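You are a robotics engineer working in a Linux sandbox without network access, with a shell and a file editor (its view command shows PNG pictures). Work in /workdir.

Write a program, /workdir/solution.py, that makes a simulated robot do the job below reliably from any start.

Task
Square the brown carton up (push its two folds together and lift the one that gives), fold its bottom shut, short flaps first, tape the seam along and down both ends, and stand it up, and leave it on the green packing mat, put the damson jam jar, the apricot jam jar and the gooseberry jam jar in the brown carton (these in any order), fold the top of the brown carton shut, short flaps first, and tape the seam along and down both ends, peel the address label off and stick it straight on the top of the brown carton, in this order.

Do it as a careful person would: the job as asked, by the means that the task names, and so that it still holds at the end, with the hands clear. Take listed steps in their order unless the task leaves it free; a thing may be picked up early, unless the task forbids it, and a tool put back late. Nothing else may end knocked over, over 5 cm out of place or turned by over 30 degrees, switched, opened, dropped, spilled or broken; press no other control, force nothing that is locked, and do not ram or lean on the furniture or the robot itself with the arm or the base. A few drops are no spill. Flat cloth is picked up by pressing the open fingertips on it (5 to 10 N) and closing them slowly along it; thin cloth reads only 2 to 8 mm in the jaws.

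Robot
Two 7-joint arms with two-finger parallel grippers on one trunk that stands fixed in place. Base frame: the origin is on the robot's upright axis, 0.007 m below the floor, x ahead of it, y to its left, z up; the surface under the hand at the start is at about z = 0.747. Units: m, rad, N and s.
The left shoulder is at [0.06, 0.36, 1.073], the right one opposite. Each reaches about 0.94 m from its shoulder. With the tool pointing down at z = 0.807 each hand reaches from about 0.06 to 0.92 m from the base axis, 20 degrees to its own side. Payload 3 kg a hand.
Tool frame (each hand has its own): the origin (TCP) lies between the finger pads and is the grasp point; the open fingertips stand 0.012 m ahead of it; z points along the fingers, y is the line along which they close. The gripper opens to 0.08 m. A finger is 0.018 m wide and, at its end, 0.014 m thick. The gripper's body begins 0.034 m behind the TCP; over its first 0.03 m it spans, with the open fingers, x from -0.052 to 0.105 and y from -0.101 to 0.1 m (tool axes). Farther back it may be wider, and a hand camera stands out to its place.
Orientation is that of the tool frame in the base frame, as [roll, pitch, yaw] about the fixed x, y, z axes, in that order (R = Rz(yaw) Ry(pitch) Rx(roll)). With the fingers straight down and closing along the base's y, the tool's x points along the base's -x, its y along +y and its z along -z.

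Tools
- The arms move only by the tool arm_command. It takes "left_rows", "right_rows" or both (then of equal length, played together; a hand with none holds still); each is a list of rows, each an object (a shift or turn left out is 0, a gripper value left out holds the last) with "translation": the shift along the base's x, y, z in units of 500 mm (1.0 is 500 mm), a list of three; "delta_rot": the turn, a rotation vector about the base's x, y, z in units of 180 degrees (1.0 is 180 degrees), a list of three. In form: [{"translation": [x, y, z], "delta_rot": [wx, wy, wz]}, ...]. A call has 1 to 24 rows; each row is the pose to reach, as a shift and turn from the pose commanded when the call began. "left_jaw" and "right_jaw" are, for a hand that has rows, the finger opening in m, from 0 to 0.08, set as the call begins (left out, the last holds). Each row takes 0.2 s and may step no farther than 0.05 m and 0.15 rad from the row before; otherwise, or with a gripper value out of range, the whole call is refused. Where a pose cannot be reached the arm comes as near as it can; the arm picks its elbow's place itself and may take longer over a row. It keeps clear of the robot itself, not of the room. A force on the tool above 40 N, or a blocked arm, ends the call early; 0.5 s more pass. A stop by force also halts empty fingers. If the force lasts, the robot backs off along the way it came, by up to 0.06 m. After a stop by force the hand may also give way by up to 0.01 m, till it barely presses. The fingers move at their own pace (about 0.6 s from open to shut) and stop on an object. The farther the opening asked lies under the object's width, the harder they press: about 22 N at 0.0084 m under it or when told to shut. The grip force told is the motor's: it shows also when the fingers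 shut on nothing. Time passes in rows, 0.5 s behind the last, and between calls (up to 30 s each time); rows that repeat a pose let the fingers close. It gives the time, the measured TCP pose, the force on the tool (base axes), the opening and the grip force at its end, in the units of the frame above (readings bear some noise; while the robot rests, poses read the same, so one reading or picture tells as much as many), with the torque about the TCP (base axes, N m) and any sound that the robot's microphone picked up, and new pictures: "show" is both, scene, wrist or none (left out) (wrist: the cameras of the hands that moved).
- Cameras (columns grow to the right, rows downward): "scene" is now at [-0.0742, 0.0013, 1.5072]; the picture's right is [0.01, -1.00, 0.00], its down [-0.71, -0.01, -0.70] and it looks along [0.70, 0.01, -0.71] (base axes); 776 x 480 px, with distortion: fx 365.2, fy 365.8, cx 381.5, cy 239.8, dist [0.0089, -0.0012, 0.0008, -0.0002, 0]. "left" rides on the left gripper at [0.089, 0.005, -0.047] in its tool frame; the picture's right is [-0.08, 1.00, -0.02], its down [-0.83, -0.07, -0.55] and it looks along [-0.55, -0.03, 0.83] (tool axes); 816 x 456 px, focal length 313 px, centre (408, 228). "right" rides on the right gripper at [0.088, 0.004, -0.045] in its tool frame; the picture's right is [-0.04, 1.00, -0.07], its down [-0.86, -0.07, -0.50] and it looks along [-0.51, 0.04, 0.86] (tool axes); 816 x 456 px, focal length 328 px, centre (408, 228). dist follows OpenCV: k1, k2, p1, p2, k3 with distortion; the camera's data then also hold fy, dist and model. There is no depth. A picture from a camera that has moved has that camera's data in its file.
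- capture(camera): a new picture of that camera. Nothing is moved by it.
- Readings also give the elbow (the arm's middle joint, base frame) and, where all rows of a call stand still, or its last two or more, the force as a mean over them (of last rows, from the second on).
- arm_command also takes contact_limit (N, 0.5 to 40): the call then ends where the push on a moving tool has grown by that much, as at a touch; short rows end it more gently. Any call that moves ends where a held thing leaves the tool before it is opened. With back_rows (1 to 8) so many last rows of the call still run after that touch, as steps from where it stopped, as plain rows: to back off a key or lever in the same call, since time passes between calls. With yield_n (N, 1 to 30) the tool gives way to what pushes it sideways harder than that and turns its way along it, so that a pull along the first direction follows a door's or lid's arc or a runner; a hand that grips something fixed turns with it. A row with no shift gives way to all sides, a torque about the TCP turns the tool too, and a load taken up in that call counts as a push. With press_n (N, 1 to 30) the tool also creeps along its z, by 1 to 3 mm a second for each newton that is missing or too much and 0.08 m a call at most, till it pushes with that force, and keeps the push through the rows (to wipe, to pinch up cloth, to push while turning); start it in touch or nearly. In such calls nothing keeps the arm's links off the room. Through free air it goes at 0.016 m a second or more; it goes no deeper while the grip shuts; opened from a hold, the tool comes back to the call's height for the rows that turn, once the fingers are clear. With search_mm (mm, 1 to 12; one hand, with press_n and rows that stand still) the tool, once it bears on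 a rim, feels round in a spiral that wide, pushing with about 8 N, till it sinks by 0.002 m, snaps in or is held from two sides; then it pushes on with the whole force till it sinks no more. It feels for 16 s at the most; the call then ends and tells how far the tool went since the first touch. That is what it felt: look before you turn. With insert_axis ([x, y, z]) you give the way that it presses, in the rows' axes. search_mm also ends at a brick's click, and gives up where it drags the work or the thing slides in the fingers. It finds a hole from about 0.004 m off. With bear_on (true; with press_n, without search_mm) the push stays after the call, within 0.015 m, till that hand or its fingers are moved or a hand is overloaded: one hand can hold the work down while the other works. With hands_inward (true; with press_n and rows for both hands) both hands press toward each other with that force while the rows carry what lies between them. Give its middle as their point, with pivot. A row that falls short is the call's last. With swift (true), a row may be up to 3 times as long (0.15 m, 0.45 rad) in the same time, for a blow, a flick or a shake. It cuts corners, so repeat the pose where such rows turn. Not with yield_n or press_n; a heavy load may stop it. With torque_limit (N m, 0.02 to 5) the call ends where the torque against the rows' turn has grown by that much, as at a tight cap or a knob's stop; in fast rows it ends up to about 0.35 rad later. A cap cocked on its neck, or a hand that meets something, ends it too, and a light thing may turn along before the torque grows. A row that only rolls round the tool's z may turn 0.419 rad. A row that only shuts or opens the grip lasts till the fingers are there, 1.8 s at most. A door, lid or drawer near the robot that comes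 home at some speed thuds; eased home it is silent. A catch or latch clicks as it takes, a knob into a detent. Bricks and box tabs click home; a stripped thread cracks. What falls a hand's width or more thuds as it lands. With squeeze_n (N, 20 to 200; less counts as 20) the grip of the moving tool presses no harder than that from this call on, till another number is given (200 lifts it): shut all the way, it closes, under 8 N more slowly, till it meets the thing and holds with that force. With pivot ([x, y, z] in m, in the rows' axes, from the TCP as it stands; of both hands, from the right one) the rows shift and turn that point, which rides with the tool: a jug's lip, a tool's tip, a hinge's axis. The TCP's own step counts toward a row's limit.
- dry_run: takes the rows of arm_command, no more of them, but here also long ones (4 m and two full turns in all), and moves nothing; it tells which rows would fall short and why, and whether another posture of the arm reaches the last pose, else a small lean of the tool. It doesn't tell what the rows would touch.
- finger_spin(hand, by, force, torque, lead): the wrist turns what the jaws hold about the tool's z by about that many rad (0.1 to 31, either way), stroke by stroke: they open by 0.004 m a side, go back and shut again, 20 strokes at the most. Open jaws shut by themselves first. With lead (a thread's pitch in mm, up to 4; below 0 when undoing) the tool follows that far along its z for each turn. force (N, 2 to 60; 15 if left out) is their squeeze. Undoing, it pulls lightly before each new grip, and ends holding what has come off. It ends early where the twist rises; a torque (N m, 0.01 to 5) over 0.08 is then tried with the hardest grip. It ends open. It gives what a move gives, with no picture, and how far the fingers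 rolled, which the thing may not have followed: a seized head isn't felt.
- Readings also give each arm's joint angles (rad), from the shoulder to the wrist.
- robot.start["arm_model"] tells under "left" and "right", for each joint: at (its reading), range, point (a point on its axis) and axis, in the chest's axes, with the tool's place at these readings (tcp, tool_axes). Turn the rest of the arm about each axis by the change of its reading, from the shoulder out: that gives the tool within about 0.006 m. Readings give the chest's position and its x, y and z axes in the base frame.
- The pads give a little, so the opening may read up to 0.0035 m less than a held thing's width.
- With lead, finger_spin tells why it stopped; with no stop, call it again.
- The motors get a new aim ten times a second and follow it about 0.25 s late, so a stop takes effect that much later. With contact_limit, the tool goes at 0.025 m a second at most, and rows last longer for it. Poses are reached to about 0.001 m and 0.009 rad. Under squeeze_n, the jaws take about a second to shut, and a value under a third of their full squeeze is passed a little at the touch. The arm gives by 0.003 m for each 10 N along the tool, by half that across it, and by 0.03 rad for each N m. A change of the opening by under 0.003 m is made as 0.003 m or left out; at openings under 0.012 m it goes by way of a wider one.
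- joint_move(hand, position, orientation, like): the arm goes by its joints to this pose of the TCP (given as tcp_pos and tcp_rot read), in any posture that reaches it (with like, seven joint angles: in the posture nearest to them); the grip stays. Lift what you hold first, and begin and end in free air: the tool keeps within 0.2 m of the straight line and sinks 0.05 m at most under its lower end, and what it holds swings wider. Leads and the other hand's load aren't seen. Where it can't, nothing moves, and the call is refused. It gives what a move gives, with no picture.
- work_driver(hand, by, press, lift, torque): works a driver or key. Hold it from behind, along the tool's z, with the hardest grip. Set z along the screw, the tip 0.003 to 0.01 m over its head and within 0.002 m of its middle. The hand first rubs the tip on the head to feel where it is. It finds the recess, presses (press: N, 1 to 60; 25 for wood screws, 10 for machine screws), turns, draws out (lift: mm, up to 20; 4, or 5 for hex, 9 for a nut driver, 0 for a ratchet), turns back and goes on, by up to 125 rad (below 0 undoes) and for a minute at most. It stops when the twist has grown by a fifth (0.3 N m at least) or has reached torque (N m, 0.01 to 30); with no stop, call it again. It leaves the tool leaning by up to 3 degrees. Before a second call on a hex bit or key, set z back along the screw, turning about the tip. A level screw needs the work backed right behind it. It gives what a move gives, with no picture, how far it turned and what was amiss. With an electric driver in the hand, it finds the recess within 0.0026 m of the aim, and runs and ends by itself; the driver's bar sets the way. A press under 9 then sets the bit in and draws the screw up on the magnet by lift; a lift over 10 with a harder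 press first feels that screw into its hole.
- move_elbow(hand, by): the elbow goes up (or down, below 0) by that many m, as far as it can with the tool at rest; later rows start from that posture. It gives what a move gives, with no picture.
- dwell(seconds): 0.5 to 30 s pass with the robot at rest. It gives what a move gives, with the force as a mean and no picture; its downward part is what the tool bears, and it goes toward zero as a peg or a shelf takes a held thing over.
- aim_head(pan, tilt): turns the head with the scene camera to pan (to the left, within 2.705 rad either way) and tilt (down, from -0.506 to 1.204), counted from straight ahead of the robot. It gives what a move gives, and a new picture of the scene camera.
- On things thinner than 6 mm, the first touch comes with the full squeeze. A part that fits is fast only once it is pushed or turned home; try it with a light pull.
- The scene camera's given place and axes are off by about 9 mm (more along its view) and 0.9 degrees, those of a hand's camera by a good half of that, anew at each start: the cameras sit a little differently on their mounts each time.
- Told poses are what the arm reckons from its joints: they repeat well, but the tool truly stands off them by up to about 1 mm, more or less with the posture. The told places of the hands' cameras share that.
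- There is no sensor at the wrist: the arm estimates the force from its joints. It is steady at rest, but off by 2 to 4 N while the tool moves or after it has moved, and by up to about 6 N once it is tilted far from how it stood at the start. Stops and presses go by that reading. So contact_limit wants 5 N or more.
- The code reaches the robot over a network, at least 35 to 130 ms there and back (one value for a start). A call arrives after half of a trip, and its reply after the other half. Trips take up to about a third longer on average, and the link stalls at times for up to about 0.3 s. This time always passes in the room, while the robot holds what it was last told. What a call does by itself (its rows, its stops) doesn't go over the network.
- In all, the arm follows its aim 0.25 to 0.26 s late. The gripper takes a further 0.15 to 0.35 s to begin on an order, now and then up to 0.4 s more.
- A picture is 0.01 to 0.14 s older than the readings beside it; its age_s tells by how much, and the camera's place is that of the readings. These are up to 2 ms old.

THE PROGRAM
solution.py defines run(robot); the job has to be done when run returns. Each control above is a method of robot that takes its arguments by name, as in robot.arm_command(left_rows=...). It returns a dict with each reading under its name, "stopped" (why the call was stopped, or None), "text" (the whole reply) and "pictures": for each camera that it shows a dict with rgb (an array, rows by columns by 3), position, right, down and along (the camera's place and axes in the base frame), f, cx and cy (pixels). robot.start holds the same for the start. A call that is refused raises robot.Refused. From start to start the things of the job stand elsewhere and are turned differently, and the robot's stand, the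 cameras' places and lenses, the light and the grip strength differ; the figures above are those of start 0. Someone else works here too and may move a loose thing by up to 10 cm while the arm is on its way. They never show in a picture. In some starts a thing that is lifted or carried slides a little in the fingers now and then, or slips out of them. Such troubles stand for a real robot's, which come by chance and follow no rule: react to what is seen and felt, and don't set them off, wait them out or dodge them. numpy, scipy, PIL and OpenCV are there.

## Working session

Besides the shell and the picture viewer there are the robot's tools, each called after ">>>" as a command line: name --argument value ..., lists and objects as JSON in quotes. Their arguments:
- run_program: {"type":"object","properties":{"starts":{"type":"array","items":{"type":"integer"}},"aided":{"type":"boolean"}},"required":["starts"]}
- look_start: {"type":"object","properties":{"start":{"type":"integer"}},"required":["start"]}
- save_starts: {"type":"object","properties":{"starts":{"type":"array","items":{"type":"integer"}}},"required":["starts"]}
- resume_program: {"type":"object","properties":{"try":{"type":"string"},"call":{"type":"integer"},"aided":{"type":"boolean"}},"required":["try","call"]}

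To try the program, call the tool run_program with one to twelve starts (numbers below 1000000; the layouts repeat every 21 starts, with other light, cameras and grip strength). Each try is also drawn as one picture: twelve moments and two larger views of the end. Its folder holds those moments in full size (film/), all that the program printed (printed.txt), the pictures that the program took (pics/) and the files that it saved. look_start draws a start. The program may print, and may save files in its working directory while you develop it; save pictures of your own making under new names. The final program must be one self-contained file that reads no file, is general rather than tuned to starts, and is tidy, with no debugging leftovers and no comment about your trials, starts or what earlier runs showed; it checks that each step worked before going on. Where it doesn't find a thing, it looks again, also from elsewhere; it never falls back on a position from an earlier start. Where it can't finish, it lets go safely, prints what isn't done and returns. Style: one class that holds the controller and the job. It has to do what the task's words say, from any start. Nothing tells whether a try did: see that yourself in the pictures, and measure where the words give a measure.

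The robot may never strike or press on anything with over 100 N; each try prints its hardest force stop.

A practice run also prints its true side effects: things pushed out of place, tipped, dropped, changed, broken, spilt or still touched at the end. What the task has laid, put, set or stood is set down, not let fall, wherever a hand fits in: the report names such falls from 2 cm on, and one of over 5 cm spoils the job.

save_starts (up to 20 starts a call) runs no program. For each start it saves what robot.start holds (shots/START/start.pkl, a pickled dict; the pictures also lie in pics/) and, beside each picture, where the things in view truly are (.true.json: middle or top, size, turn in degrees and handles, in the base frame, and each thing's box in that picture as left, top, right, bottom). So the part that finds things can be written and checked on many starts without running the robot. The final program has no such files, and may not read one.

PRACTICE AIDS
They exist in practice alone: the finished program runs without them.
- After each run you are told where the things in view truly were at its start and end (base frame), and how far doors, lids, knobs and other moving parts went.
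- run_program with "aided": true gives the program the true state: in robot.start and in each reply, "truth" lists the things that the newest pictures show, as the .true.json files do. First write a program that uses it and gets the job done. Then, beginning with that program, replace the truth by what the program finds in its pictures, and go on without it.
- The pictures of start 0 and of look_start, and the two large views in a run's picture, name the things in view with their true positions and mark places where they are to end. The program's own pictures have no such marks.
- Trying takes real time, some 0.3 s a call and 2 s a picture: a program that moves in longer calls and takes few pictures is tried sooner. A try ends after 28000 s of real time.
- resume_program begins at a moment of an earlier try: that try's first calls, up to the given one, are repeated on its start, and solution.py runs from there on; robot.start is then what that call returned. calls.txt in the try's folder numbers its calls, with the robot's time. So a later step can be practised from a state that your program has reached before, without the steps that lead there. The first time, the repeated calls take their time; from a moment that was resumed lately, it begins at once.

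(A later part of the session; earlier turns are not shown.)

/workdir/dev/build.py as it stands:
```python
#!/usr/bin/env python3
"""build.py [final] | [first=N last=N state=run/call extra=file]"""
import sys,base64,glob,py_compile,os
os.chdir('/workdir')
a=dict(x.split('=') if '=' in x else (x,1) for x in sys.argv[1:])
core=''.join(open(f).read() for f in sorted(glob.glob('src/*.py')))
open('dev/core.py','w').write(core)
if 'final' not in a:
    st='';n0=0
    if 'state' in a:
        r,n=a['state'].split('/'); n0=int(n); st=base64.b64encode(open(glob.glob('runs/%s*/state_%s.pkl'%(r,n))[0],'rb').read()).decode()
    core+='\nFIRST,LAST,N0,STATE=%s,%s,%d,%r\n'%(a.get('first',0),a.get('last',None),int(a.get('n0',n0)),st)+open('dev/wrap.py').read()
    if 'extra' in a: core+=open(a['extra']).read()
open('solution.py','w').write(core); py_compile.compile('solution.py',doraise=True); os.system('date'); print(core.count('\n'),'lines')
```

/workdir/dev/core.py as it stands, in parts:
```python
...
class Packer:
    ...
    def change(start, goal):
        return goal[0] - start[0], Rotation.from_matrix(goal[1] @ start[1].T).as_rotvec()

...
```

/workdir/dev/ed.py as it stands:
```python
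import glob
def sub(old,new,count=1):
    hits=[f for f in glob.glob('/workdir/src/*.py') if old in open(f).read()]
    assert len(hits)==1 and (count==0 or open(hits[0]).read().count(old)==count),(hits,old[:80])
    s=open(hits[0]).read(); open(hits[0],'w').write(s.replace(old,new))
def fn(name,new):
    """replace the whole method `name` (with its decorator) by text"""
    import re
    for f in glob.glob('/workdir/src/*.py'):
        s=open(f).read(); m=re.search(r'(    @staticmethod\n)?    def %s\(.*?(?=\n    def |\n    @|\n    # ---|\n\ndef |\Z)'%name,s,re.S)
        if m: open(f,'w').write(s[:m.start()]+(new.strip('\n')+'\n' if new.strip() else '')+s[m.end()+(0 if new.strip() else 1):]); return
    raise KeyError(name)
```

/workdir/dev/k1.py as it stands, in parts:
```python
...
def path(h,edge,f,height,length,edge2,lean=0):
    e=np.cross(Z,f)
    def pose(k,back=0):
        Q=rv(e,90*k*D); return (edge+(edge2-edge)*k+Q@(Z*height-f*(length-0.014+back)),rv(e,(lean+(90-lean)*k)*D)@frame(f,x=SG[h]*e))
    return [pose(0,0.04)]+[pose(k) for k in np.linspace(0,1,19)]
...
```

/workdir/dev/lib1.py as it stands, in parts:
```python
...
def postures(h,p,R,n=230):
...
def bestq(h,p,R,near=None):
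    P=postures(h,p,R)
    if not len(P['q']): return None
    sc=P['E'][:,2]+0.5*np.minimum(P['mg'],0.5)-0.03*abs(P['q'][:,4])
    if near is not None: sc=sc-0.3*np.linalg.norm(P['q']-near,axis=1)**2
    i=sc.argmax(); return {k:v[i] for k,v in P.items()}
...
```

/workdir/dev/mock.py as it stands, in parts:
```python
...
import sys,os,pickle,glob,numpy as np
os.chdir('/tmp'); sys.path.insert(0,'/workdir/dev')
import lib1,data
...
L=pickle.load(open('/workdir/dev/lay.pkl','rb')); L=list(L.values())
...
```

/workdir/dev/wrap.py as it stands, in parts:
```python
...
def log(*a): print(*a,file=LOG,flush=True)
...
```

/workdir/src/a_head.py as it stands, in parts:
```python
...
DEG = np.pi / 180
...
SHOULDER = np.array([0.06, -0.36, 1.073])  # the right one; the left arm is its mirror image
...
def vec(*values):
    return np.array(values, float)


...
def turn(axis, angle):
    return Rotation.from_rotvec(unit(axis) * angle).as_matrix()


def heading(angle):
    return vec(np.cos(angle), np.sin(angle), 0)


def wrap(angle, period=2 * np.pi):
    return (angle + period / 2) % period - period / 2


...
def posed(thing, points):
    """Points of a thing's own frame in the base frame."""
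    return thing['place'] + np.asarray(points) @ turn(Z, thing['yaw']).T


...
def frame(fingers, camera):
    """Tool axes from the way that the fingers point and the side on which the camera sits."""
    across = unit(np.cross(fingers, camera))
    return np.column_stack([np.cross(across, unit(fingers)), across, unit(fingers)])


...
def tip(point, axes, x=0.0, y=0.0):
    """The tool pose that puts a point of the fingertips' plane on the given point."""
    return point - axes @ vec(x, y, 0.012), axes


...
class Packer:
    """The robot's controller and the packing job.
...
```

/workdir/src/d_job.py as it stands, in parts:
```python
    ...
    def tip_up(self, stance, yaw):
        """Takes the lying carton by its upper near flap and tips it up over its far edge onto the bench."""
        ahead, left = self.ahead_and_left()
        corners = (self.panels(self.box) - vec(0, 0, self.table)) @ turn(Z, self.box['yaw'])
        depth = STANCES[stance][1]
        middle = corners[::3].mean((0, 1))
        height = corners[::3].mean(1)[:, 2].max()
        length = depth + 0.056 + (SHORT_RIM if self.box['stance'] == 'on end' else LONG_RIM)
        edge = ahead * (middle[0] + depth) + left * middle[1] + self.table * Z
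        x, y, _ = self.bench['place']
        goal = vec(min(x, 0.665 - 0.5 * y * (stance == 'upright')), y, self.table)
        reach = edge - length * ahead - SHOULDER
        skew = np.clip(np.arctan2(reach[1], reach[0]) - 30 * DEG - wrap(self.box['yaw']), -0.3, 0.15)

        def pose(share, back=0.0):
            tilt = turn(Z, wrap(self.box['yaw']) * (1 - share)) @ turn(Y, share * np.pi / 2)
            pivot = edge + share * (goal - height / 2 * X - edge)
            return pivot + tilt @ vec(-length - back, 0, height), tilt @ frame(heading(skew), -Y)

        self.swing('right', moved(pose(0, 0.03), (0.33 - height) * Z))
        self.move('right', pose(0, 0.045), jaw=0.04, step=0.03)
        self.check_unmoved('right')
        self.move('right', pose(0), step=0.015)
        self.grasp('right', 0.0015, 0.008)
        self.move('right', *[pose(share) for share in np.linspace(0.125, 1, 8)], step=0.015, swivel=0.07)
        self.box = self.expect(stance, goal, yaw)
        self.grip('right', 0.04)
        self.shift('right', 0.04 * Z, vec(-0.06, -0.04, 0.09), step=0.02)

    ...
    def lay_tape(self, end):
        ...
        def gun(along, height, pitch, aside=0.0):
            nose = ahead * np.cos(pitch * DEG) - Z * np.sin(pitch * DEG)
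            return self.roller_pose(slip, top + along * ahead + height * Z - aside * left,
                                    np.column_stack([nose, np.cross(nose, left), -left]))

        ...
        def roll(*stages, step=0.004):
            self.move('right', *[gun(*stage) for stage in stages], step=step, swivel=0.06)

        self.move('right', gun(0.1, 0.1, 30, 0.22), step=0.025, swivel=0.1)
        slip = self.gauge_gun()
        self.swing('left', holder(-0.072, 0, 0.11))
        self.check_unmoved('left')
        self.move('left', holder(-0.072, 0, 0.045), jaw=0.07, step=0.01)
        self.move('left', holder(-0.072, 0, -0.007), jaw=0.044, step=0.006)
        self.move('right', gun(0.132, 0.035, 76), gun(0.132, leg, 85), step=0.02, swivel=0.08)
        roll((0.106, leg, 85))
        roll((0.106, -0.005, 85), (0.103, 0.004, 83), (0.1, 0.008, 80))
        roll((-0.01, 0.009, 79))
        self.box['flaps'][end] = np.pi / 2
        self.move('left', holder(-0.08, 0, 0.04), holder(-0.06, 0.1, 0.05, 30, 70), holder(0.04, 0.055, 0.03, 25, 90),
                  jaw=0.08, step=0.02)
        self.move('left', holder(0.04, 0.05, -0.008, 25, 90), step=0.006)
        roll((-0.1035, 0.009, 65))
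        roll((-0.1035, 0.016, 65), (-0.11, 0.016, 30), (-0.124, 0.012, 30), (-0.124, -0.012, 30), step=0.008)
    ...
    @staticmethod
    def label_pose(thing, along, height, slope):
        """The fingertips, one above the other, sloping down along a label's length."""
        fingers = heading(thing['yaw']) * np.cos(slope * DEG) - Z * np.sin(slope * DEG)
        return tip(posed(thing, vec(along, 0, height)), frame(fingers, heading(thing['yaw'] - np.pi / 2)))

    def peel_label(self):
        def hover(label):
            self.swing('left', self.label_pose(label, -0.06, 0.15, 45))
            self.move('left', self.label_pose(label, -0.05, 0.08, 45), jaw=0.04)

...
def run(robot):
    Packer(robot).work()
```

```bash
cd /workdir/dev && cat > /tmp/sk.py <<'EOF'
import sys; sys.path.insert(0,'/workdir/dev')
from mock import *
def track(h,poses):
    # widest-margin continuous path by dynamic programming
    prev=None
    for p,R in poses:
        P=lib1.postures(h,p,R,120); ok=P['E'][:,2]>1.15; q,mg=P['q'][ok],P['mg'][ok]
        if not len(q): return -1
        if prev is None: b=lib1.bestq(h,p,R); v=np.where(abs(q-b['q']).max(1)<0.3,mg,-1)
        else:
            d=abs(q[:,None,3:]-prev[0][None,:,3:]).max(2); v=np.minimum(mg,np.where(d<0.3,prev[1][None],-1).max(1))
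        prev=q,v
    return prev[1].max()
def interp(ps):
    out=[]
    for a,b in zip(ps,ps[1:]):
        s,t=Packer.change(a,b); n=int(max(np.linalg.norm(s)/0.02,np.linalg.norm(t)/0.06))+1
        out+=[(a[0]+s*k/n,Rotation.from_rotvec(t*k/n).as_matrix()@a[1]) for k in range(n)]
    return out
for side in(1,-1):
  for skew in(-35,-20,20,35):
    res=[]
    for i in(5,7,8,9,10,12,14,16,17,18,19):
        d=L[i]; box={'place':d['mat']['place']+vec(-0.043,0.0,0.1),'yaw':0}
        def P(th,al,h,sl):
            f=heading(th['yaw'])*np.cos(sl*DEG)-Z*np.sin(sl*DEG); return tip(posed(th,vec(al,0,h)),frame(f,heading(th['yaw']+side*np.pi/2))@turn(Y,side*skew*DEG))
        l=d['label']; res.append(track('left',interp([P(l,-.06,.15,30),P(l,-.07,.02,30),P(l,-.0275,.004,30),P(l,-.008,.15,30),P(box,0,.12,50),P(box,-.02,.02,50)])))
    print(side,skew,np.round(res,2))
EOF
python3 /tmp/sk.py
```

```text
1 -35 [-1.    0.24 -1.    0.34  0.24  0.14  0.14  0.06 -1.    0.1   0.03]
1 -20 [-1.    0.13  0.16  0.24  0.17  0.1  -1.   -1.   -1.   -1.   -1.  ]
1 20 [ 0.29  0.92  0.95 -1.   -1.   -1.   -1.    0.51  0.51  0.38  0.33]
1 35 [ 0.68  0.93  0.85 -1.   -1.   -1.   -1.   -1.   -1.    0.46 -1.  ]
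-1 -35 [ 0.69  0.58 -1.    0.71  0.73  0.7   0.29  0.33  0.33  0.46 -1.  ]
-1 -20 [ 0.47  0.14  0.16  0.63  0.28 -1.   -1.   -1.   -1.    0.31 -1.  ]
-1 20 [ 0.29  0.38  0.53 -1.   -1.   -1.   -1.    0.48  0.43  0.38  0.33]
-1 35 [-1.    0.38  0.43 -1.   -1.   -1.    0.43  0.43  0.34  0.43 -1.  ]
```

```bash
cd /workdir/dev && python3 - <<'EOF'
s=open('/tmp/sk.py').read(); s=s[:s.index('for side in')]
open('/workdir/dev/track.py','w').write(s)
exec(s)
for side in(1,-1):
  for off in(22,30):
    res=[];sk=[]
    for i in range(21):
        d=L[i]; box={'place':d['mat']['place']+vec(-0.043,0.0,0.1),'yaw':0}; l=d['label']; r=l['place']-SHOULDER*(1,-1,1); rel=(l['yaw']-np.arctan2(r[1],r[0]))/DEG
        skew=max(off-rel,0) if rel>-8 else min(-off-rel,0); sk.append(round(skew))
        def P(th,al,h,sl):
            f=heading(th['yaw'])*np.cos(sl*DEG)-Z*np.sin(sl*DEG); return tip(posed(th,vec(al,0,h)),frame(f,heading(th['yaw']+side*np.pi/2))@turn(Y,side*skew*DEG))
        res.append((track('left',interp([P(l,-.0275,.004,30),P(l,-.06,.007,30),P(l,-.06,.15,40)])),track('left',interp([P(l,-.0275,.004,30),P(l,-.008,.1,30),P(l,-.008,.15,50),P(box,0,.12,50),P(box,-.02,.02,50)]))))
    print(side,off,sk); print(np.round(res,2).T)
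EOF
```

```text
1 22 [11, 6, 12, 13, 13, 25, 15, 11, 0, 0, 17, 16, -5, 4, 5, 0, 7, 7, 21, 23, 8]
[[ 0.51  0.48  0.45  0.43  0.43  0.43  0.45  0.55  0.86  0.31  0.52  0.43  0.38  0.4   0.4   0.75  0.38  0.38  0.41  0.42  0.46]
 [ 0.54  0.49  0.46  0.43  0.43  0.46  0.46  0.59  0.86 -1.    0.56  0.43 -1.    0.4   0.4   0.75  0.38  0.38  0.41  0.44  0.46]]
1 30 [19, 14, 20, 21, 21, 33, 23, 19, 0, 0, 25, 24, -13, 12, 13, 0, 15, 15, 29, 31, 16]
[[ 0.8   0.76  0.7   0.66  0.65  0.69  0.7   0.85  0.86  0.31  0.8   0.67  0.39  0.65  0.59  0.75  0.58  0.59  0.58  0.66  0.73]
 [ 0.8   0.76  0.7   0.67  0.68  0.69  0.7   0.85  0.86 -1.   -1.    0.67 -1.    0.65  0.65  0.75  0.63  0.63  0.63  0.68  0.73]]
-1 22 [11, 6, 12, 13, 13, 25, 15, 11, 0, 0, 17, 16, -5, 4, 5, 0, 7, 7, 21, 23, 8]
[[0.51 0.48 0.45 0.43 0.43 0.43 0.45 0.55 0.87 0.7  0.52 0.43 0.4  0.4  0.4  0.76 0.38 0.38 0.41 0.42 0.46]
 [0.24 0.34 0.34 0.38 0.43 0.38 0.38 0.19 0.53 0.14 0.19 0.43 0.14 0.4  0.4  0.43 0.38 0.38 0.41 0.38 0.38]]
-1 30 [19, 14, 20, 21, 21, 33, 23, 19, 0, 0, 25, 24, -13, 12, 13, 0, 15, 15, 29, 31, 16]
[[ 0.81  0.77  0.73  0.65  0.66  0.67  0.72  0.77  0.87  0.7   0.77  0.68  0.65  0.65  0.59  0.76  0.58  0.59  0.57  0.65  0.73]
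 [ 0.29  0.38  0.29  0.43  0.43  0.38  0.38  0.24  0.53  0.14 -1.    0.43  0.48  0.43  0.43  0.43  0.48  0.48  0.43  0.43  0.38]]
```

```bash
cd /workdir && python3 - <<'EOF'
import sys; sys.path.insert(0,'/workdir/dev')
from ed import *
fn('label_pose','''
    def label_pose(self, thing, along, height, slope):
        """The fingertips, one above the other, sloping down along a label's length.

        The wrist cannot bend straight up from the forearm, so the fingers point a little to one side of it.
        """
        reach = self.label['place'] - SHOULDER * (1, -1, 1)
        off = wrap(self.label['yaw'] - np.arctan2(reach[1], reach[0]))
        side = 1 if off > -8 * DEG else -1
        fingers = heading(thing['yaw']) * np.cos(slope * DEG) - Z * np.sin(slope * DEG)
        axes = frame(fingers, heading(thing['yaw'] + side * np.pi / 2)) @ turn(Y, max(22 * DEG - side * off, 0))
        return tip(posed(thing, vec(along, 0, height)), axes)
''')
sub("goal = vec(min(x, 0.665 - 0.5 * y * (stance == 'upright')), y, self.table)","goal = vec(min(x, 0.66 - 0.3 * y * (stance == 'upright')), y, self.table)")
sub("gun(0.132, leg, 85)","gun(0.132, leg, 83)"); sub("roll((0.106, leg, 85))","roll((0.106, leg, 84))")
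sub("self.label_pose(label, -0.06, 0.15, 45)","self.label_pose(label, -0.06, 0.13, 35)")
sub("self.label_pose(label, -0.05, 0.08, 45)","self.label_pose(label, -0.05, 0.08, 40)")
EOF
python3 dev/mock.py -q 0 2 5 7 9 12 13 18 19 | grep -v "lay_tape.*jump\|return_gun.*jump\|tip_up.*jump"; dev/build.py
```

```text
load_jar:1147 r jump min -0.148 [0]
crease_top:1183 l arms min -0.002 [2, 5, 7, 12, 13, 18, 19]
crease_top:1181 r arms min -0.001 [2, 5, 7, 13, 18, 19]
lay_label:1223 l jump min -1.525 [5, 9, 12, 19]
crease_top:1188 l arms min 0.002 [7, 13, 19]
crease_top:1188 r arms min 0.002 [7, 13, 19]
flare_near_flap:1134 l arms min 0.003 [12]
slide_to:897 r REACH min -0.005 [19]
crease_top:1174 l jump min -0.216 [19]
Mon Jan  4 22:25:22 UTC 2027
1381 lines
```

>>> run_program --starts '[0,8,20,14]' --aided true

```text
start 0: the program ran to its end; ended at 535 s after 305 calls; force stops 0; side effects: none; picture: runs/050_start0/film.png
truly, at the start (base frame, m): brown carton middle [0.743, -0.018, 0.749], turned -99.0 degrees; green packing mat top [0.713, -0.044, 0.747], turned -95.0 degrees; damson jam jar middle [0.518, -0.104, 0.779], turned 65.0 degrees; brown carton inside top [0.701, -0.011, 0.82], turned -99.0 degrees; apricot jam jar middle [0.553, -0.331, 0.779], turned 151.0 degrees; gooseberry jam jar middle [0.771, -0.297, 0.779], turned -94.0 degrees; address label middle [0.778, 0.288, 0.822], turned -85.0 degrees; brown carton right bottom flap middle [0.636, -0.173, 0.751], turned to -0.0 degrees (shut 90.0, open 0.0); brown carton back bottom flap middle [0.637, -0.142, 0.757], turned to 0.0 degrees (shut 90.0, open 0.0); brown carton right wall middle [0.715, -0.186, 0.751], turned to 2.0 degrees (shut 90.0, open 0.0); brown carton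 back wall middle [0.72, -0.156, 0.757], turned to 178.0 degrees (shut 90.0, open 0.0); brown carton left bottom flap middle [0.669, 0.025, 0.755], turned to 0.0 degrees (shut 90.0, open 0.0); label feeder middle [0.818, 0.292, 0.784], turned -85.0 degrees; brown carton front bottom flap middle [0.66, -0.004, 0.749], turned to 0.0 degrees (shut 90.0, open 0.0); brown carton left wall middle [0.748, 0.012, 0.755], turned to 2.0 degrees (shut 90.0, open 0.0); brown carton back top flap middle [0.803, -0.17, 0.757], turned to 0.0 degrees (shut 90.0, open 0.0)
truly, at the end (base frame, m): brown carton middle [0.676, 0.009, 0.866], turned -178.0 degrees; damson jam jar middle [0.51, -0.649, 0.779], turned 65.0 degrees; brown carton inside top [0.678, -0.062, 0.908], turned -178.0 degrees; apricot jam jar middle [0.589, -0.656, 0.779], turned 151.0 degrees; gooseberry jam jar middle [0.669, -0.662, 0.779], turned -94.0 degrees; address label middle [0.778, 0.288, 0.822], turned -85.0 degrees; brown carton back bottom flap middle [0.677, -0.099, 0.914], turned to 90.3 degrees (shut 90.0, open 0.0); brown carton front bottom flap middle [0.677, -0.026, 0.914], turned to 90.4 degrees (shut 90.0, open 0.0); brown carton back wall middle [0.678, -0.134, 0.866], turned to 91.4 degrees (shut 90.0, open 0.0); brown carton right bottom flap middle [0.611, -0.066, 0.91], turned to 90.7 degrees (shut 90.0, open 0.0); brown carton left bottom flap middle [0.743, -0.059, 0.909], turned to 91.2 degrees (shut 90.0, open 0.0); brown carton right wall middle [0.575, -0.066, 0.866], turned to 88.6 degrees (shut 90.0, open 0.0); brown carton left wall middle [0.779, -0.059, 0.866], turned to 88.6 degrees (shut 90.0, open 0.0); brown carton back top flap middle [0.678, -0.133, 0.782], turned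 to 1.8 degrees (shut 90.0, open 0.0); brown carton front top flap middle [0.676, 0.01, 0.782], turned to -0.7 degrees (shut 90.0, open 0.0); label feeder middle [0.818, 0.292, 0.784], turned -85.0 degrees
truly, parts that move: brown carton right bottom flap turns from 90 (shut) to 0 (open) degrees: -0 at the start, -0 to 149.8 on the way, 90.7 at the end; brown carton back bottom flap turns from 90 (shut) to 0 (open) degrees: 0 at the start, -0.4 to 90.4 on the way, 90.3 at the end; brown carton right wall turns from 90 (shut) to 0 (open) degrees: 2 at the start, 2 to 135 on the way, 88.6 at the end; brown carton back wall turns from 90 (shut) to 0 (open) degrees: 178 at the start, 45 to 178 on the way, 91.4 at the end; brown carton left bottom flap turns from 90 (shut) to 0 (open) degrees: 0 at the start, 0 to 151.2 on the way, 91.2 at the end; brown carton front bottom flap turns from 90 (shut) to 0 (open) degrees: 0 at the start, 0 to 90.4 on the way, 90.4 at the end; brown carton left wall turns from 90 (shut) to 0 (open) degrees: 2 at the start, 2 to 135 on the way, 88.6 at the end; brown carton back top flap turns from 90 (shut) to 0 (open) degrees: 0 at the start, 0 to 3 on the way, 1.8 at the end
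Not done (the tape does not hold): tape its bottom, stand it on the mat, put the jars in, fold its top shut, tape its top, stick the label on

start 8: the program ran to its end; ended at 609 s after 359 calls; force stops 0; side effects: none; picture: runs/050_start8/film.png
truly, at the start (base frame, m): green packing mat top [0.702, -0.071, 0.73], turned -95.0 degrees; damson jam jar middle [0.834, -0.315, 0.762], turned 130.0 degrees; brown carton inside top [0.665, 0.051, 0.804], turned -114.0 degrees; apricot jam jar middle [0.629, -0.287, 0.762], turned 12.0 degrees; gooseberry jam jar middle [0.745, -0.276, 0.762], turned -61.0 degrees; address label middle [0.75, 0.24, 0.805], turned -65.0 degrees; brown carton left bottom flap middle [0.643, 0.094, 0.738], turned to 0.0 degrees (shut 90.0, open 0.0); label feeder middle [0.786, 0.256, 0.768], turned -65.0 degrees; brown carton front bottom flap middle [0.627, 0.068, 0.732], turned to 0.0 degrees (shut 90.0, open 0.0); brown carton left wall middle [0.716, 0.061, 0.738], turned to 2.0 degrees (shut 90.0, open 0.0); brown carton left top flap middle [0.789, 0.029, 0.738], turned to 0.0 degrees (shut 90.0, open 0.0); brown carton front top flap middle [0.781, 0.0, 0.732], turned to 0.0 degrees (shut 90.0, open 0.0); brown carton back bottom flap middle [0.571, -0.06, 0.741], turned to 0.0 degrees (shut 90.0, open 0.0); brown carton back wall middle [0.647, -0.094, 0.741], turned to 178.0 degrees (shut 90.0, open 0.0); brown carton right bottom flap middle [0.562, -0.09, 0.734], turned to -0.0 degrees (shut 90.0, open 0.0); brown carton right wall middle [0.635, -0.122, 0.734], turned to 2.0 degrees (shut 90.0, open 0.0)
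truly, at the end (base frame, m): brown carton middle [0.671, 0.007, 0.849], turned -178.0 degrees; damson jam jar middle [0.497, -0.676, 0.762], turned 130.0 degrees; brown carton inside top [0.674, -0.065, 0.891], turned -178.0 degrees; apricot jam jar middle [0.583, -0.683, 0.762], turned 12.0 degrees; gooseberry jam jar middle [0.663, -0.69, 0.762], turned -57.0 degrees; address label middle [0.75, 0.24, 0.805], turned -65.0 degrees; brown carton back bottom flap middle [0.673, -0.101, 0.897], turned to 90.3 degrees (shut 90.0, open 0.0); brown carton front bottom flap middle [0.673, -0.029, 0.897], turned to 90.4 degrees (shut 90.0, open 0.0); brown carton back wall middle [0.674, -0.137, 0.849], turned to 91.2 degrees (shut 90.0, open 0.0); brown carton right bottom flap middle [0.607, -0.068, 0.893], turned to 91.3 degrees (shut 90.0, open 0.0); brown carton left bottom flap middle [0.739, -0.062, 0.892], turned to 91.8 degrees (shut 90.0, open 0.0); brown carton right wall middle [0.571, -0.069, 0.849], turned to 88.8 degrees (shut 90.0, open 0.0); label feeder middle [0.786, 0.256, 0.768], turned -65.0 degrees; brown carton left wall middle [0.774, -0.061, 0.849], turned to 88.8 degrees (shut 90.0, open 0.0); brown carton front top flap middle [0.671, 0.008, 0.765], turned to -0.8 degrees (shut 90.0, open 0.0); brown carton back top flap middle [0.674, -0.136, 0.765], turned to 1.6 degrees (shut 90.0, open 0.0)
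truly, parts that move: brown carton left bottom flap turns from 90 (shut) to 0 (open) degrees: 0 at the start, 0 to 151.9 on the way, 91.8 at the end; brown carton front bottom flap turns from 90 (shut) to 0 (open) degrees: 0 at the start, 0 to 90.5 on the way, 90.4 at the end; brown carton left wall turns from 90 (shut) to 0 (open) degrees: 2 at the start, 2 to 135 on the way, 88.8 at the end; brown carton left top flap turns from 90 (shut) to 0 (open) degrees: 0 at the start, 0 to 0 on the way, 0 at the end; brown carton front top flap turns from 90 (shut) to 0 (open) degrees: 0 at the start, -1.8 to 3.5 on the way, -0.8 at the end; brown carton back bottom flap turns from 90 (shut) to 0 (open) degrees: 0 at the start, -0.4 to 90.4 on the way, 90.3 at the end; brown carton back wall turns from 90 (shut) to 0 (open) degrees: 178 at the start, 45 to 178 on the way, 91.2 at the end; brown carton right bottom flap turns from 90 (shut) to 0 (open) degrees: -0 at the start, -0 to 151.2 on the way, 91.3 at the end
Not done (the tape does not hold): tape its bottom, stand it on the mat, put the jars in, fold its top shut, tape its top, stick the label on

start 20: the program ran to its end; ended at 531 s after 300 calls; force stops 0; side effects: none; picture: runs/050_start20/film.png
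truly, at the start (base frame, m): brown carton middle [0.687, 0.124, 0.747], turned -71.0 degrees; green packing mat top [0.731, 0.043, 0.746], turned -94.0 degrees; damson jam jar middle [0.584, -0.192, 0.776], turned -86.0 degrees; brown carton inside top [0.647, 0.111, 0.819], turned -71.0 degrees; apricot jam jar middle [0.726, -0.194, 0.776], turned 155.0 degrees; gooseberry jam jar middle [0.811, -0.208, 0.776], turned -66.0 degrees; address label middle [0.729, 0.313, 0.821], turned -81.0 degrees; brown carton left bottom flap middle [0.601, 0.127, 0.754], turned to 0.0 degrees (shut 90.0, open 0.0); brown carton front bottom flap middle [0.607, 0.097, 0.747], turned to 0.0 degrees (shut 90.0, open 0.0); red tape gun middle [0.701, -0.342, 0.775], turned -32.0 degrees; brown carton back bottom flap middle [0.652, -0.035, 0.756], turned to 0.0 degrees (shut 90.0, open 0.0); brown carton left wall middle [0.677, 0.153, 0.754], turned to 2.0 degrees (shut 90.0, open 0.0); brown carton back wall middle [0.732, -0.008, 0.756], turned to 178.0 degrees (shut 90.0, open 0.0); brown carton left top flap middle [0.753, 0.178, 0.754], turned to 0.0 degrees (shut 90.0, open 0.0); brown carton front top flap middle [0.766, 0.151, 0.747], turned to 0.0 degrees (shut 90.0, open 0.0); label feeder middle [0.768, 0.319, 0.783], turned -81.0 degrees
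truly, at the end (base frame, m): brown carton middle [0.676, 0.016, 0.865], turned -178.0 degrees; green packing mat top [0.731, 0.043, 0.746], turned -94.0 degrees; damson jam jar middle [0.545, -0.566, 0.776], turned -87.0 degrees; brown carton inside top [0.679, -0.056, 0.907], turned -178.0 degrees; apricot jam jar middle [0.624, -0.572, 0.776], turned 151.0 degrees; gooseberry jam jar middle [0.705, -0.577, 0.776], turned -66.0 degrees; address label middle [0.729, 0.313, 0.821], turned -81.0 degrees; brown carton back wall middle [0.678, -0.128, 0.865], turned to 91.6 degrees (shut 90.0, open 0.0); brown carton back bottom flap middle [0.676, -0.092, 0.912], turned to 90.4 degrees (shut 90.0, open 0.0); red tape gun middle [0.685, -0.351, 0.775], turned -28.0 degrees; brown carton right bottom flap middle [0.611, -0.06, 0.906], turned to 93.8 degrees (shut 90.0, open 0.0); brown carton front bottom flap middle [0.677, -0.02, 0.912], turned to 90.4 degrees (shut 90.0, open 0.0); brown carton left bottom flap middle [0.743, -0.053, 0.908], turned to 91.2 degrees (shut 90.0, open 0.0); brown carton right wall middle [0.575, -0.061, 0.865], turned to 88.4 degrees (shut 90.0, open 0.0); brown carton back top flap middle [0.678, -0.127, 0.781], turned to 1.8 degrees (shut 90.0, open 0.0); brown carton left wall middle [0.779, -0.052, 0.865], turned to 88.4 degrees (shut 90.0, open 0.0)
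truly, parts that move: brown carton left bottom flap turns from 90 (shut) to 0 (open) degrees: 0 at the start, 0 to 148 on the way, 91.2 at the end; brown carton front bottom flap turns from 90 (shut) to 0 (open) degrees: 0 at the start, -0.1 to 90.4 on the way, 90.4 at the end; brown carton back bottom flap turns from 90 (shut) to 0 (open) degrees: 0 at the start, -0.1 to 90.5 on the way, 90.4 at the end; brown carton left wall turns from 90 (shut) to 0 (open) degrees: 2 at the start, 2 to 135 on the way, 88.4 at the end; brown carton back wall turns from 90 (shut) to 0 (open) degrees: 178 at the start, 45 to 178 on the way, 91.6 at the end; brown carton left top flap turns from 90 (shut) to 0 (open) degrees: 0 at the start, 0 to 0 on the way, 0 at the end; brown carton front top flap turns from 90 (shut) to 0 (open) degrees: 0 at the start, -0.8 to 3.6 on the way, -0.2 at the end; brown carton right bottom flap turns from 90 (shut) to 0 (open) degrees: -0 at the start, -0 to 155.4 on the way, 93.8 at the end
Not done (the tape does not hold): tape its bottom, stand it on the mat, put the jars in, fold its top shut, tape its top, stick the label on

start 14: the program ran to its end; ended at 547 s after 420 calls; force stops 0; side effects: none; picture: runs/050_start14/film.png
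truly, at the start (base frame, m): green packing mat top [0.742, 0.028, 0.747], turned -84.0 degrees; damson jam jar middle [0.662, -0.191, 0.779], turned -125.0 degrees; brown carton inside top [0.743, 0.186, 0.821], turned -172.0 degrees; apricot jam jar middle [0.66, -0.336, 0.779], turned 88.0 degrees; gooseberry jam jar middle [0.853, -0.18, 0.779], turned -105.0 degrees; address label middle [0.648, 0.315, 0.822], turned -78.0 degrees; label feeder middle [0.687, 0.324, 0.785], turned -78.0 degrees; brown carton back bottom flap middle [0.598, 0.207, 0.758], turned to 0.0 degrees (shut 90.0, open 0.0); brown carton right bottom flap middle [0.569, 0.199, 0.751], turned to -0.0 degrees (shut 90.0, open 0.0); brown carton back wall middle [0.61, 0.125, 0.758], turned to 178.0 degrees (shut 90.0, open 0.0); brown carton right wall middle [0.58, 0.12, 0.751], turned to 2.0 degrees (shut 90.0, open 0.0); brown carton front bottom flap middle [0.737, 0.227, 0.749], turned to 0.0 degrees (shut 90.0, open 0.0); brown carton left bottom flap middle [0.767, 0.228, 0.755], turned to 0.0 degrees (shut 90.0, open 0.0); brown carton back top flap middle [0.622, 0.042, 0.758], turned to 0.0 degrees (shut 90.0, open 0.0); brown carton right top flap middle [0.592, 0.041, 0.751], turned to -0.0 degrees (shut 90.0, open 0.0); brown carton left wall middle [0.778, 0.149, 0.755], turned to 2.0 degrees (shut 90.0, open 0.0)
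truly, at the end (base frame, m): green packing mat top [0.742, 0.028, 0.747], turned -84.0 degrees; damson jam jar middle [0.657, -0.603, 0.779], turned -125.0 degrees; brown carton inside top [0.743, 0.186, 0.821], turned -172.0 degrees; apricot jam jar middle [0.66, -0.336, 0.779], turned 88.0 degrees; gooseberry jam jar middle [0.655, -0.523, 0.779], turned -105.0 degrees; address label middle [0.648, 0.315, 0.822], turned -78.0 degrees; leaflet middle [1.073, 0.059, 0.88], turned -81.0 degrees; brown carton left top flap middle [0.79, 0.069, 0.755], turned to 0.0 degrees (shut 90.0, open 0.0); brown carton front top flap middle [0.76, 0.061, 0.749], turned to 0.0 degrees (shut 90.0, open 0.0); brown carton left wall middle [0.778, 0.149, 0.755], turned to 2.0 degrees (shut 90.0, open 0.0); red tape gun middle [0.857, -0.361, 0.776], turned 3.0 degrees; brown carton back top flap middle [0.622, 0.042, 0.758], turned to 0.0 degrees (shut 90.0, open 0.0); brown carton right top flap middle [0.592, 0.041, 0.751], turned to -0.0 degrees (shut 90.0, open 0.0); label feeder middle [0.687, 0.324, 0.785], turned -78.0 degrees; brown carton left bottom flap middle [0.767, 0.228, 0.755], turned to 0.0 degrees (shut 90.0, open 0.0); brown carton back wall middle [0.61, 0.125, 0.758], turned to 178.0 degrees (shut 90.0, open 0.0)
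truly, parts that move: brown carton back bottom flap turns from 90 (shut) to 0 (open) degrees: 0 at the start, 0 to 0 on the way, 0 at the end; brown carton right bottom flap turns from 90 (shut) to 0 (open) degrees: -0 at the start, -0 to -0 on the way, -0 at the end; brown carton back wall turns from 90 (shut) to 0 (open) degrees: 178 at the start, 178 to 178 on the way, 178 at the end; brown carton right wall turns from 90 (shut) to 0 (open) degrees: 2 at the start, 2 to 2 on the way, 2 at the end; brown carton front bottom flap turns from 90 (shut) to 0 (open) degrees: 0 at the start, 0 to 0 on the way, 0 at the end; brown carton left bottom flap turns from 90 (shut) to 0 (open) degrees: 0 at the start, 0 to 0 on the way, 0 at the end; brown carton back top flap turns from 90 (shut) to 0 (open) degrees: 0 at the start, 0 to 0 on the way, 0 at the end; brown carton right top flap turns from 90 (shut) to 0 (open) degrees: -0 at the start, -0 to -0 on the way, -0 at the end
Not done (a jar is in the way): make room, square the carton up, fold its bottom shut, tape its bottom, stand it on the mat, put the jars in, fold its top shut, tape its top, stick the label on
```

```bash
cd /workdir; cat > dev/sum.sh <<'EOF'
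#!/bin/bash
# sum.sh run... : key lines of logs
for r in "$@"; do for d in /workdir/runs/$r; do echo "--- $(basename $d)"; grep -E "${P:-==|TRUE|!|####|felt|slip|cover}" $d/log.txt | sed -E 's/ +/ /g; s/\. / /g; s/; the commanded.*//' | cut -c1-${W:-170}; done; done
EOF
chmod +x dev/sum.sh; dev/sum.sh 050_start0; P='!|homed' dev/sum.sh 050_start14 | head -20; P='!|slip' dev/sum.sh 050_start8 050_start20
```

```text
--- 050_start0
0 #### STEP 0 make room
18 == survey lying [ 0.743 -0.018 0.747] yaw -9.5 ang 2.0 [0 0 0 0 0 0 0 0.] match 0.89
 TRUE err [ 0.3 -0.2 -0.5] rpy [ 0.1 0 -9.3] ang 2.0 [ 0 0 0 -0 nan nan 0 -0.]
65 == inspect lying [ 0.743 -0.018 0.747] yaw -9.5 ang 2.1 [ 0 -0 0 0 -0 0 0 1.] match 0.88
 TRUE err [ 0.4 -0.1 -0.5] rpy [ 0.1 -0 -9.3] ang 2.0 [ 0 0 nan -0 nan nan nan -0.]
85 == inspect lying [ 0.668 -0.005 0.747] yaw 0.7 ang 2.1 [ 1 -0 0 1 -0 -0 0 1.] match 0.85
 TRUE err [ 0.1 0 -0.5] rpy [ 0.1 -0 0.8] ang 2.0 [ 0 0 0 -0 0 0 0 -0.]
85 #### STEP 1 square the carton up
 felt {'right': np.float64(0.747), 'left': np.float64(0.7471)} true [0.713, -0.044, 0.747]
120 == inspect lying [ 0.667 -0.048 0.747] yaw 0.8 ang 91.8 [ 0 -0 1 0 -0 -0 0 -0.] match 0.74
 TRUE err [0 0 0.1] rpy [0.2 0 0.8] ang 91.6 [nan 0 0 -0 nan 0 0 -0.]
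120 #### STEP 2 fold its bottom shut
137 == inspect inverted [ 0.685 -0.054 0.866] yaw 90.0 ang 84.5 [ 0 0 0 1 -0 -1 1 0.] match 0.81
 TRUE err [ 0.2 -0.2 -0 ] rpy [-0 0 90.1] ang 84.5 [ 0 0 -0 -0 0 0 nan 0.]
155 == inspect inverted [ 0.684 -0.054 0.866] yaw 89.6 ang 88.9 [-0 90 -0 90 0 -1 1 0.] match 0.80
 TRUE err [ 0 -0.4 -0 ] rpy [ 0 0 89.5] ang 89.1 [ 0 91 -0 90 1 0 nan 0.]
171 == inspect inverted [ 0.676 -0.061 0.866] yaw 2.1 ang 89.0 [ 1 90 0 90 0 -0 0 0.] match 0.77
 TRUE err [-0.2 0.1 0.1] rpy [-0 -0 2.2] ang 88.9 [ 0 91 -0 90 1 nan 0 nan]
187 == inspect inverted [ 0.677 -0.061 0.866] yaw 1.8 ang 88.7 [53 90 54 90 0 0 0 1.] match 0.87
 TRUE err [0.1 0.2 0.1] rpy [ 0 -0 2.] ang 88.5 [53 91 53 90 1 nan 0 nan]
187 #### STEP 3 tape its bottom
197 t317 take_gun<act:1014 R[ 0.759 -0.444 0.89 ] F[ 1 -1 2] w0.0000 ! stopped in row 8 (right hand): the held thing left the tool
197 !! SNAG stopped in row 8 (right hand): the held thing left the tool
 slip [ 0.001 -0 0.026]
230 t369 roll<lay_tape:1062 R[ 0.779 -0.058 1.107] F[ 0 0 -2] w0.0220 ! heard: rip 
231 t375 roll<lay_tape:1062 R[ 0.685 -0.061 1.108] F[0 0 3] w0.0220 ! heard: rip, rip, rip 
232 t377 roll<lay_tape:1062 R[ 0.665 -0.062 1.108] F[-1 0 3] w0.0220 ! heard: rip 
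235 t388 roll<lay_tape:1062 R[ 0.572 -0.065 1.105] F[0 0 5] w0.0220 ! heard: rip, rip, rip, rip 
236 t391 roll<lay_tape:1062 R[ 0.528 -0.066 1.101] F[-1 1 -4] w0.0220 ! heard: rip 
238 t397 roll<lay_tape:1062 R[ 0.424 -0.069 1.022] F[-7 1 -2] w0.0220 ! heard: rip 
239 t400 roll<lay_tape:1062 R[ 0.425 -0.069 0.974] F[-5 0 -4] w0.0223 ! heard: rip 
240 t405 roll<lay_tape:1062 R[ 0.441 -0.261 1.108] F[-1 -1 -3] w0.0223 ! heard: snap 
254 == inspect inverted [ 0.677 -0.061 0.866] yaw 2.0 ang 88.7 [78 22 78 14 0 1 1 0.] match 0.63
 TRUE err [-0.1 0.7 0.1] rpy [-0 -0 2.1] ang 88.6 [90 91 90 91 0 nan 2 nan]
 slip [ 0.001 -0 0.025]
277 t472 roll<lay_tape:1062 R[ 0.78 -0.058 1.107] F[ 2 1 -2] w0.0220 ! heard: rip, rip, rip 
278 t478 roll<lay_tape:1062 R[ 0.686 -0.06 1.108] F[1 1 2] w0.0220 ! heard: rip, rip, rip 
279 t479 roll<lay_tape:1062 R[ 0.666 -0.061 1.108] F[1 1 3] w0.0220 ! heard: rip 
282 t490 roll<lay_tape:1062 R[ 0.572 -0.065 1.105] F[1 0 7] w0.0220 ! heard: rip, rip, rip, rip 
283 t493 roll<lay_tape:1062 R[ 0.528 -0.066 1.101] F[-1 0 -3] w0.0220 ! heard: rip 
285 t499 roll<lay_tape:1062 R[ 0.425 -0.069 1.023] F[-8 1 -2] w0.0220 ! heard: rip 
286 t502 roll<lay_tape:1062 R[ 0.425 -0.069 0.975] F[-4 0 -3] w0.0223 ! heard: rip, rip 
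287 t508 roll<lay_tape:1062 R[ 0.441 -0.261 1.108] F[-1 0 -4] w0.0223 ! heard: snap 
301 == inspect inverted [ 0.677 -0.062 0.866] yaw 2.0 ang 88.7 [78 22 78 14 -1 1 2 0.] match 0.64
 TRUE err [-0.2 0.5 0 ] rpy [0 0.1 2.1] ang 88.6 [90 91 90 91 -1 nan 2 0.]
#### FAILED Traceback (most recent call last):
305 #### END t535 cpu 29
--- 050_start14
 homed damson jar [ 0.662 -0.19 0.81 ] 0.0 0.72 [([0.662, -0.191, 0.779], -125.0)]
 homed gooseberry jar [ 0.847 -0.18 0.81 ] 0.0 0.35 [([0.853, -0.18, 0.779], -105.0)]
82 t115 hover<home_in:747 R[ 0.92 -0.067 0.841] F[-2 -2 0] w0.0620 ! right hand out of reach, approached as far as the arm can: row 3 (row 3: the arm is stretched; short 
128 t172 hover<home_in:747 R[ 0.92 -0.067 0.841] F[-3 -1 -1] w0.0620 ! right hand out of reach, approached as far as the arm can: row 3 (row 3: the arm is stretched; shor
174 t230 hover<home_in:747 R[ 0.92 -0.068 0.841] F[-2 -2 -1] w0.0620 ! right hand out of reach, approached as far as the arm can: row 3 (row 3: the arm is stretched; shor
220 t289 hover<home_in:747 R[ 0.923 -0.076 0.841] F[-2 -1 -1] w0.0620 ! right hand out of reach, approached as far as the arm can: row 3 (row 3: the arm is stretched; sho
220 !! SNAG out of reach
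226 t298 hover<home_in:747 R[ 0.92 -0.067 0.841] F[-2 1 -2] w0.0620 ! right hand out of reach, approached as far as the arm can: row 3 (row 3: the arm is stretched; short
272 t356 hover<home_in:747 R[ 0.921 -0.07 0.841] F[-3 0 -1] w0.0620 ! right hand out of reach, approached as far as the arm can: row 3 (row 3: the arm is stretched; short
272 !! SNAG out of reach
278 t365 hover<home_in:747 R[ 0.92 -0.068 0.841] F[-2 -1 -1] w0.0620 ! right hand out of reach, approached as far as the arm can: row 3 (row 3: the arm is stretched; shor
342 t445 hover<home_in:747 R[ 0.919 -0.068 0.842] F[-3 -1 -2] w0.0620 ! right hand out of reach, approached as far as the arm can: row 3 (row 3: the arm is stretched; sho
342 !! SNAG out of reach
348 t454 hover<home_in:747 R[ 0.92 -0.067 0.841] F[-3 -2 0] w0.0620 ! right hand out of reach, approached as far as the arm can: row 3 (row 3: the arm is stretched; short
412 t537 hover<home_in:747 R[ 0.92 -0.069 0.841] F[-3 -1 0] w0.0620 ! right hand out of reach, approached as far as the arm can: row 3 (row 3: the arm is stretched; short
412 !! SNAG out of reach
--- 050_start8
 slip [0 0 0.026]
237 t354 roll<lay_tape:1062 R[ 0.774 -0.059 1.09 ] F[ 2 0 -4] w0.0221 ! heard: rip, rip 
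238 t359 roll<lay_tape:1062 R[ 0.68 -0.063 1.091] F[ 3 -1 1] w0.0221 ! heard: rip, rip, rip 
239 t360 roll<lay_tape:1062 R[ 0.661 -0.064 1.091] F[3 1 3] w0.0221 ! heard: rip 
242 t371 roll<lay_tape:1062 R[ 0.567 -0.067 1.088] F[2 0 5] w0.0221 ! heard: rip, rip, rip, rip 
243 t374 roll<lay_tape:1062 R[ 0.523 -0.068 1.084] F[ 1 -1 -7] w0.0221 ! heard: rip 
245 t380 roll<lay_tape:1062 R[ 0.42 -0.071 1.007] F[-5 -1 -5] w0.0221 ! heard: rip 
246 t383 roll<lay_tape:1062 R[ 0.42 -0.071 0.958] F[-4 0 -4] w0.0221 ! heard: rip 
247 t389 roll<lay_tape:1062 R[ 0.437 -0.263 1.091] F[ 0 -1 -8] w0.0221 ! heard: snap 
 slip [ 0.001 -0 0.028]
284 t451 roll<lay_tape:1062 R[ 0.774 -0.06 1.09 ] F[ 3 -1 -3] w0.0221 ! heard: rip, rip, rip 
285 t457 roll<lay_tape:1062 R[ 0.68 -0.063 1.092] F[1 0 3] w0.0221 ! heard: rip, rip, rip 
286 t458 roll<lay_tape:1062 R[ 0.662 -0.064 1.092] F[ 3 -1 1] w0.0221 ! heard: rip 
289 t469 roll<lay_tape:1062 R[ 0.567 -0.068 1.089] F[1 0 4] w0.0221 ! heard: rip, rip, rip, rip 
290 t472 roll<lay_tape:1062 R[ 0.524 -0.069 1.085] F[ 1 2 -7] w0.0221 ! heard: rip 
292 t478 roll<lay_tape:1062 R[ 0.42 -0.071 1.006] F[-6 -1 -4] w0.0221 ! heard: rip 
293 t481 roll<lay_tape:1062 R[ 0.421 -0.072 0.959] F[-2 -1 -4] w0.0222 ! heard: rip, rip 
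294 t486 roll<lay_tape:1062 R[ 0.437 -0.264 1.092] F[-1 -1 -7] w0.0222 ! heard: snap 
 slip [ 0.001 -0 0.024]
331 t548 roll<lay_tape:1062 R[ 0.775 -0.061 1.09 ] F[ 2 -1 -4] w0.0221 ! heard: rip, rip, rip 
332 t554 roll<lay_tape:1062 R[ 0.681 -0.064 1.092] F[2 0 1] w0.0221 ! heard: rip, rip, rip 
333 t555 roll<lay_tape:1062 R[ 0.661 -0.065 1.092] F[2 0 2] w0.0221 ! heard: rip 
336 t566 roll<lay_tape:1062 R[ 0.567 -0.069 1.089] F[2 0 4] w0.0221 ! heard: rip, rip, rip, rip 
337 t569 roll<lay_tape:1062 R[ 0.524 -0.07 1.085] F[ 0 -2 -5] w0.0221 ! heard: rip 
339 t575 roll<lay_tape:1062 R[ 0.42 -0.074 1.007] F[-4 -2 -6] w0.0221 ! heard: rip 
340 t578 roll<lay_tape:1062 R[ 0.421 -0.074 0.959] F[-1 -1 -6] w0.0221 ! heard: rip 
341 t583 roll<lay_tape:1062 R[ 0.438 -0.266 1.091] F[ 0 -1 -8] w0.0221 ! heard: snap 
--- 050_start20
 slip [ 0.002 -0.001 0.028]
211 t344 roll<lay_tape:1062 R[ 0.779 -0.051 1.108] F[-1 1 0] w0.0220 ! heard: rip 
212 t349 roll<lay_tape:1062 R[ 0.685 -0.055 1.108] F[2 0 1] w0.0220 ! heard: rip, rip, rip 
213 t351 roll<lay_tape:1062 R[ 0.665 -0.056 1.109] F[1 2 1] w0.0220 ! heard: rip 
217 t365 roll<lay_tape:1062 R[ 0.527 -0.06 1.102] F[-3 2 1] w0.0220 ! heard: snap, rip 
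219 t371 roll<lay_tape:1062 R[ 0.424 -0.064 1.023] F[-8 1 -1] w0.0220 ! heard: rip 
220 t374 roll<lay_tape:1062 R[ 0.424 -0.064 0.975] F[-6 3 -1] w0.0223 ! heard: rip 
221 t379 roll<lay_tape:1062 R[ 0.441 -0.257 1.108] F[-2 3 -3] w0.0223 ! heard: snap 
 slip [ 0.002 -0 0.027]
258 t446 roll<lay_tape:1062 R[ 0.778 -0.052 1.107] F[1 2 0] w0.0220 ! heard: rip 
259 t451 roll<lay_tape:1062 R[ 0.685 -0.056 1.108] F[-1 2 4] w0.0220 ! heard: rip, rip, rip 
260 t453 roll<lay_tape:1062 R[ 0.665 -0.057 1.108] F[0 0 3] w0.0220 ! heard: rip 
264 t467 roll<lay_tape:1062 R[ 0.528 -0.062 1.101] F[-3 4 -1] w0.0220 ! heard: snap, rip 
266 t473 roll<lay_tape:1062 R[ 0.424 -0.066 1.023] F[-9 2 -1] w0.0220 ! heard: rip 
267 t476 roll<lay_tape:1062 R[ 0.425 -0.066 0.975] F[-6 1 -2] w0.0220 ! heard: rip 
268 t481 roll<lay_tape:1062 R[ 0.441 -0.257 1.108] F[-3 1 -4] w0.0220 ! heard: snap 
292 t520 take_gun<act:1014 R[ 0.648 -0.329 0.847] F[ 1 -2 0] w0.0000 ! stopped in row 5 (right hand): the held thing left the tool
292 !! SNAG stopped in row 5 (right hand): the held thing left the tool
```

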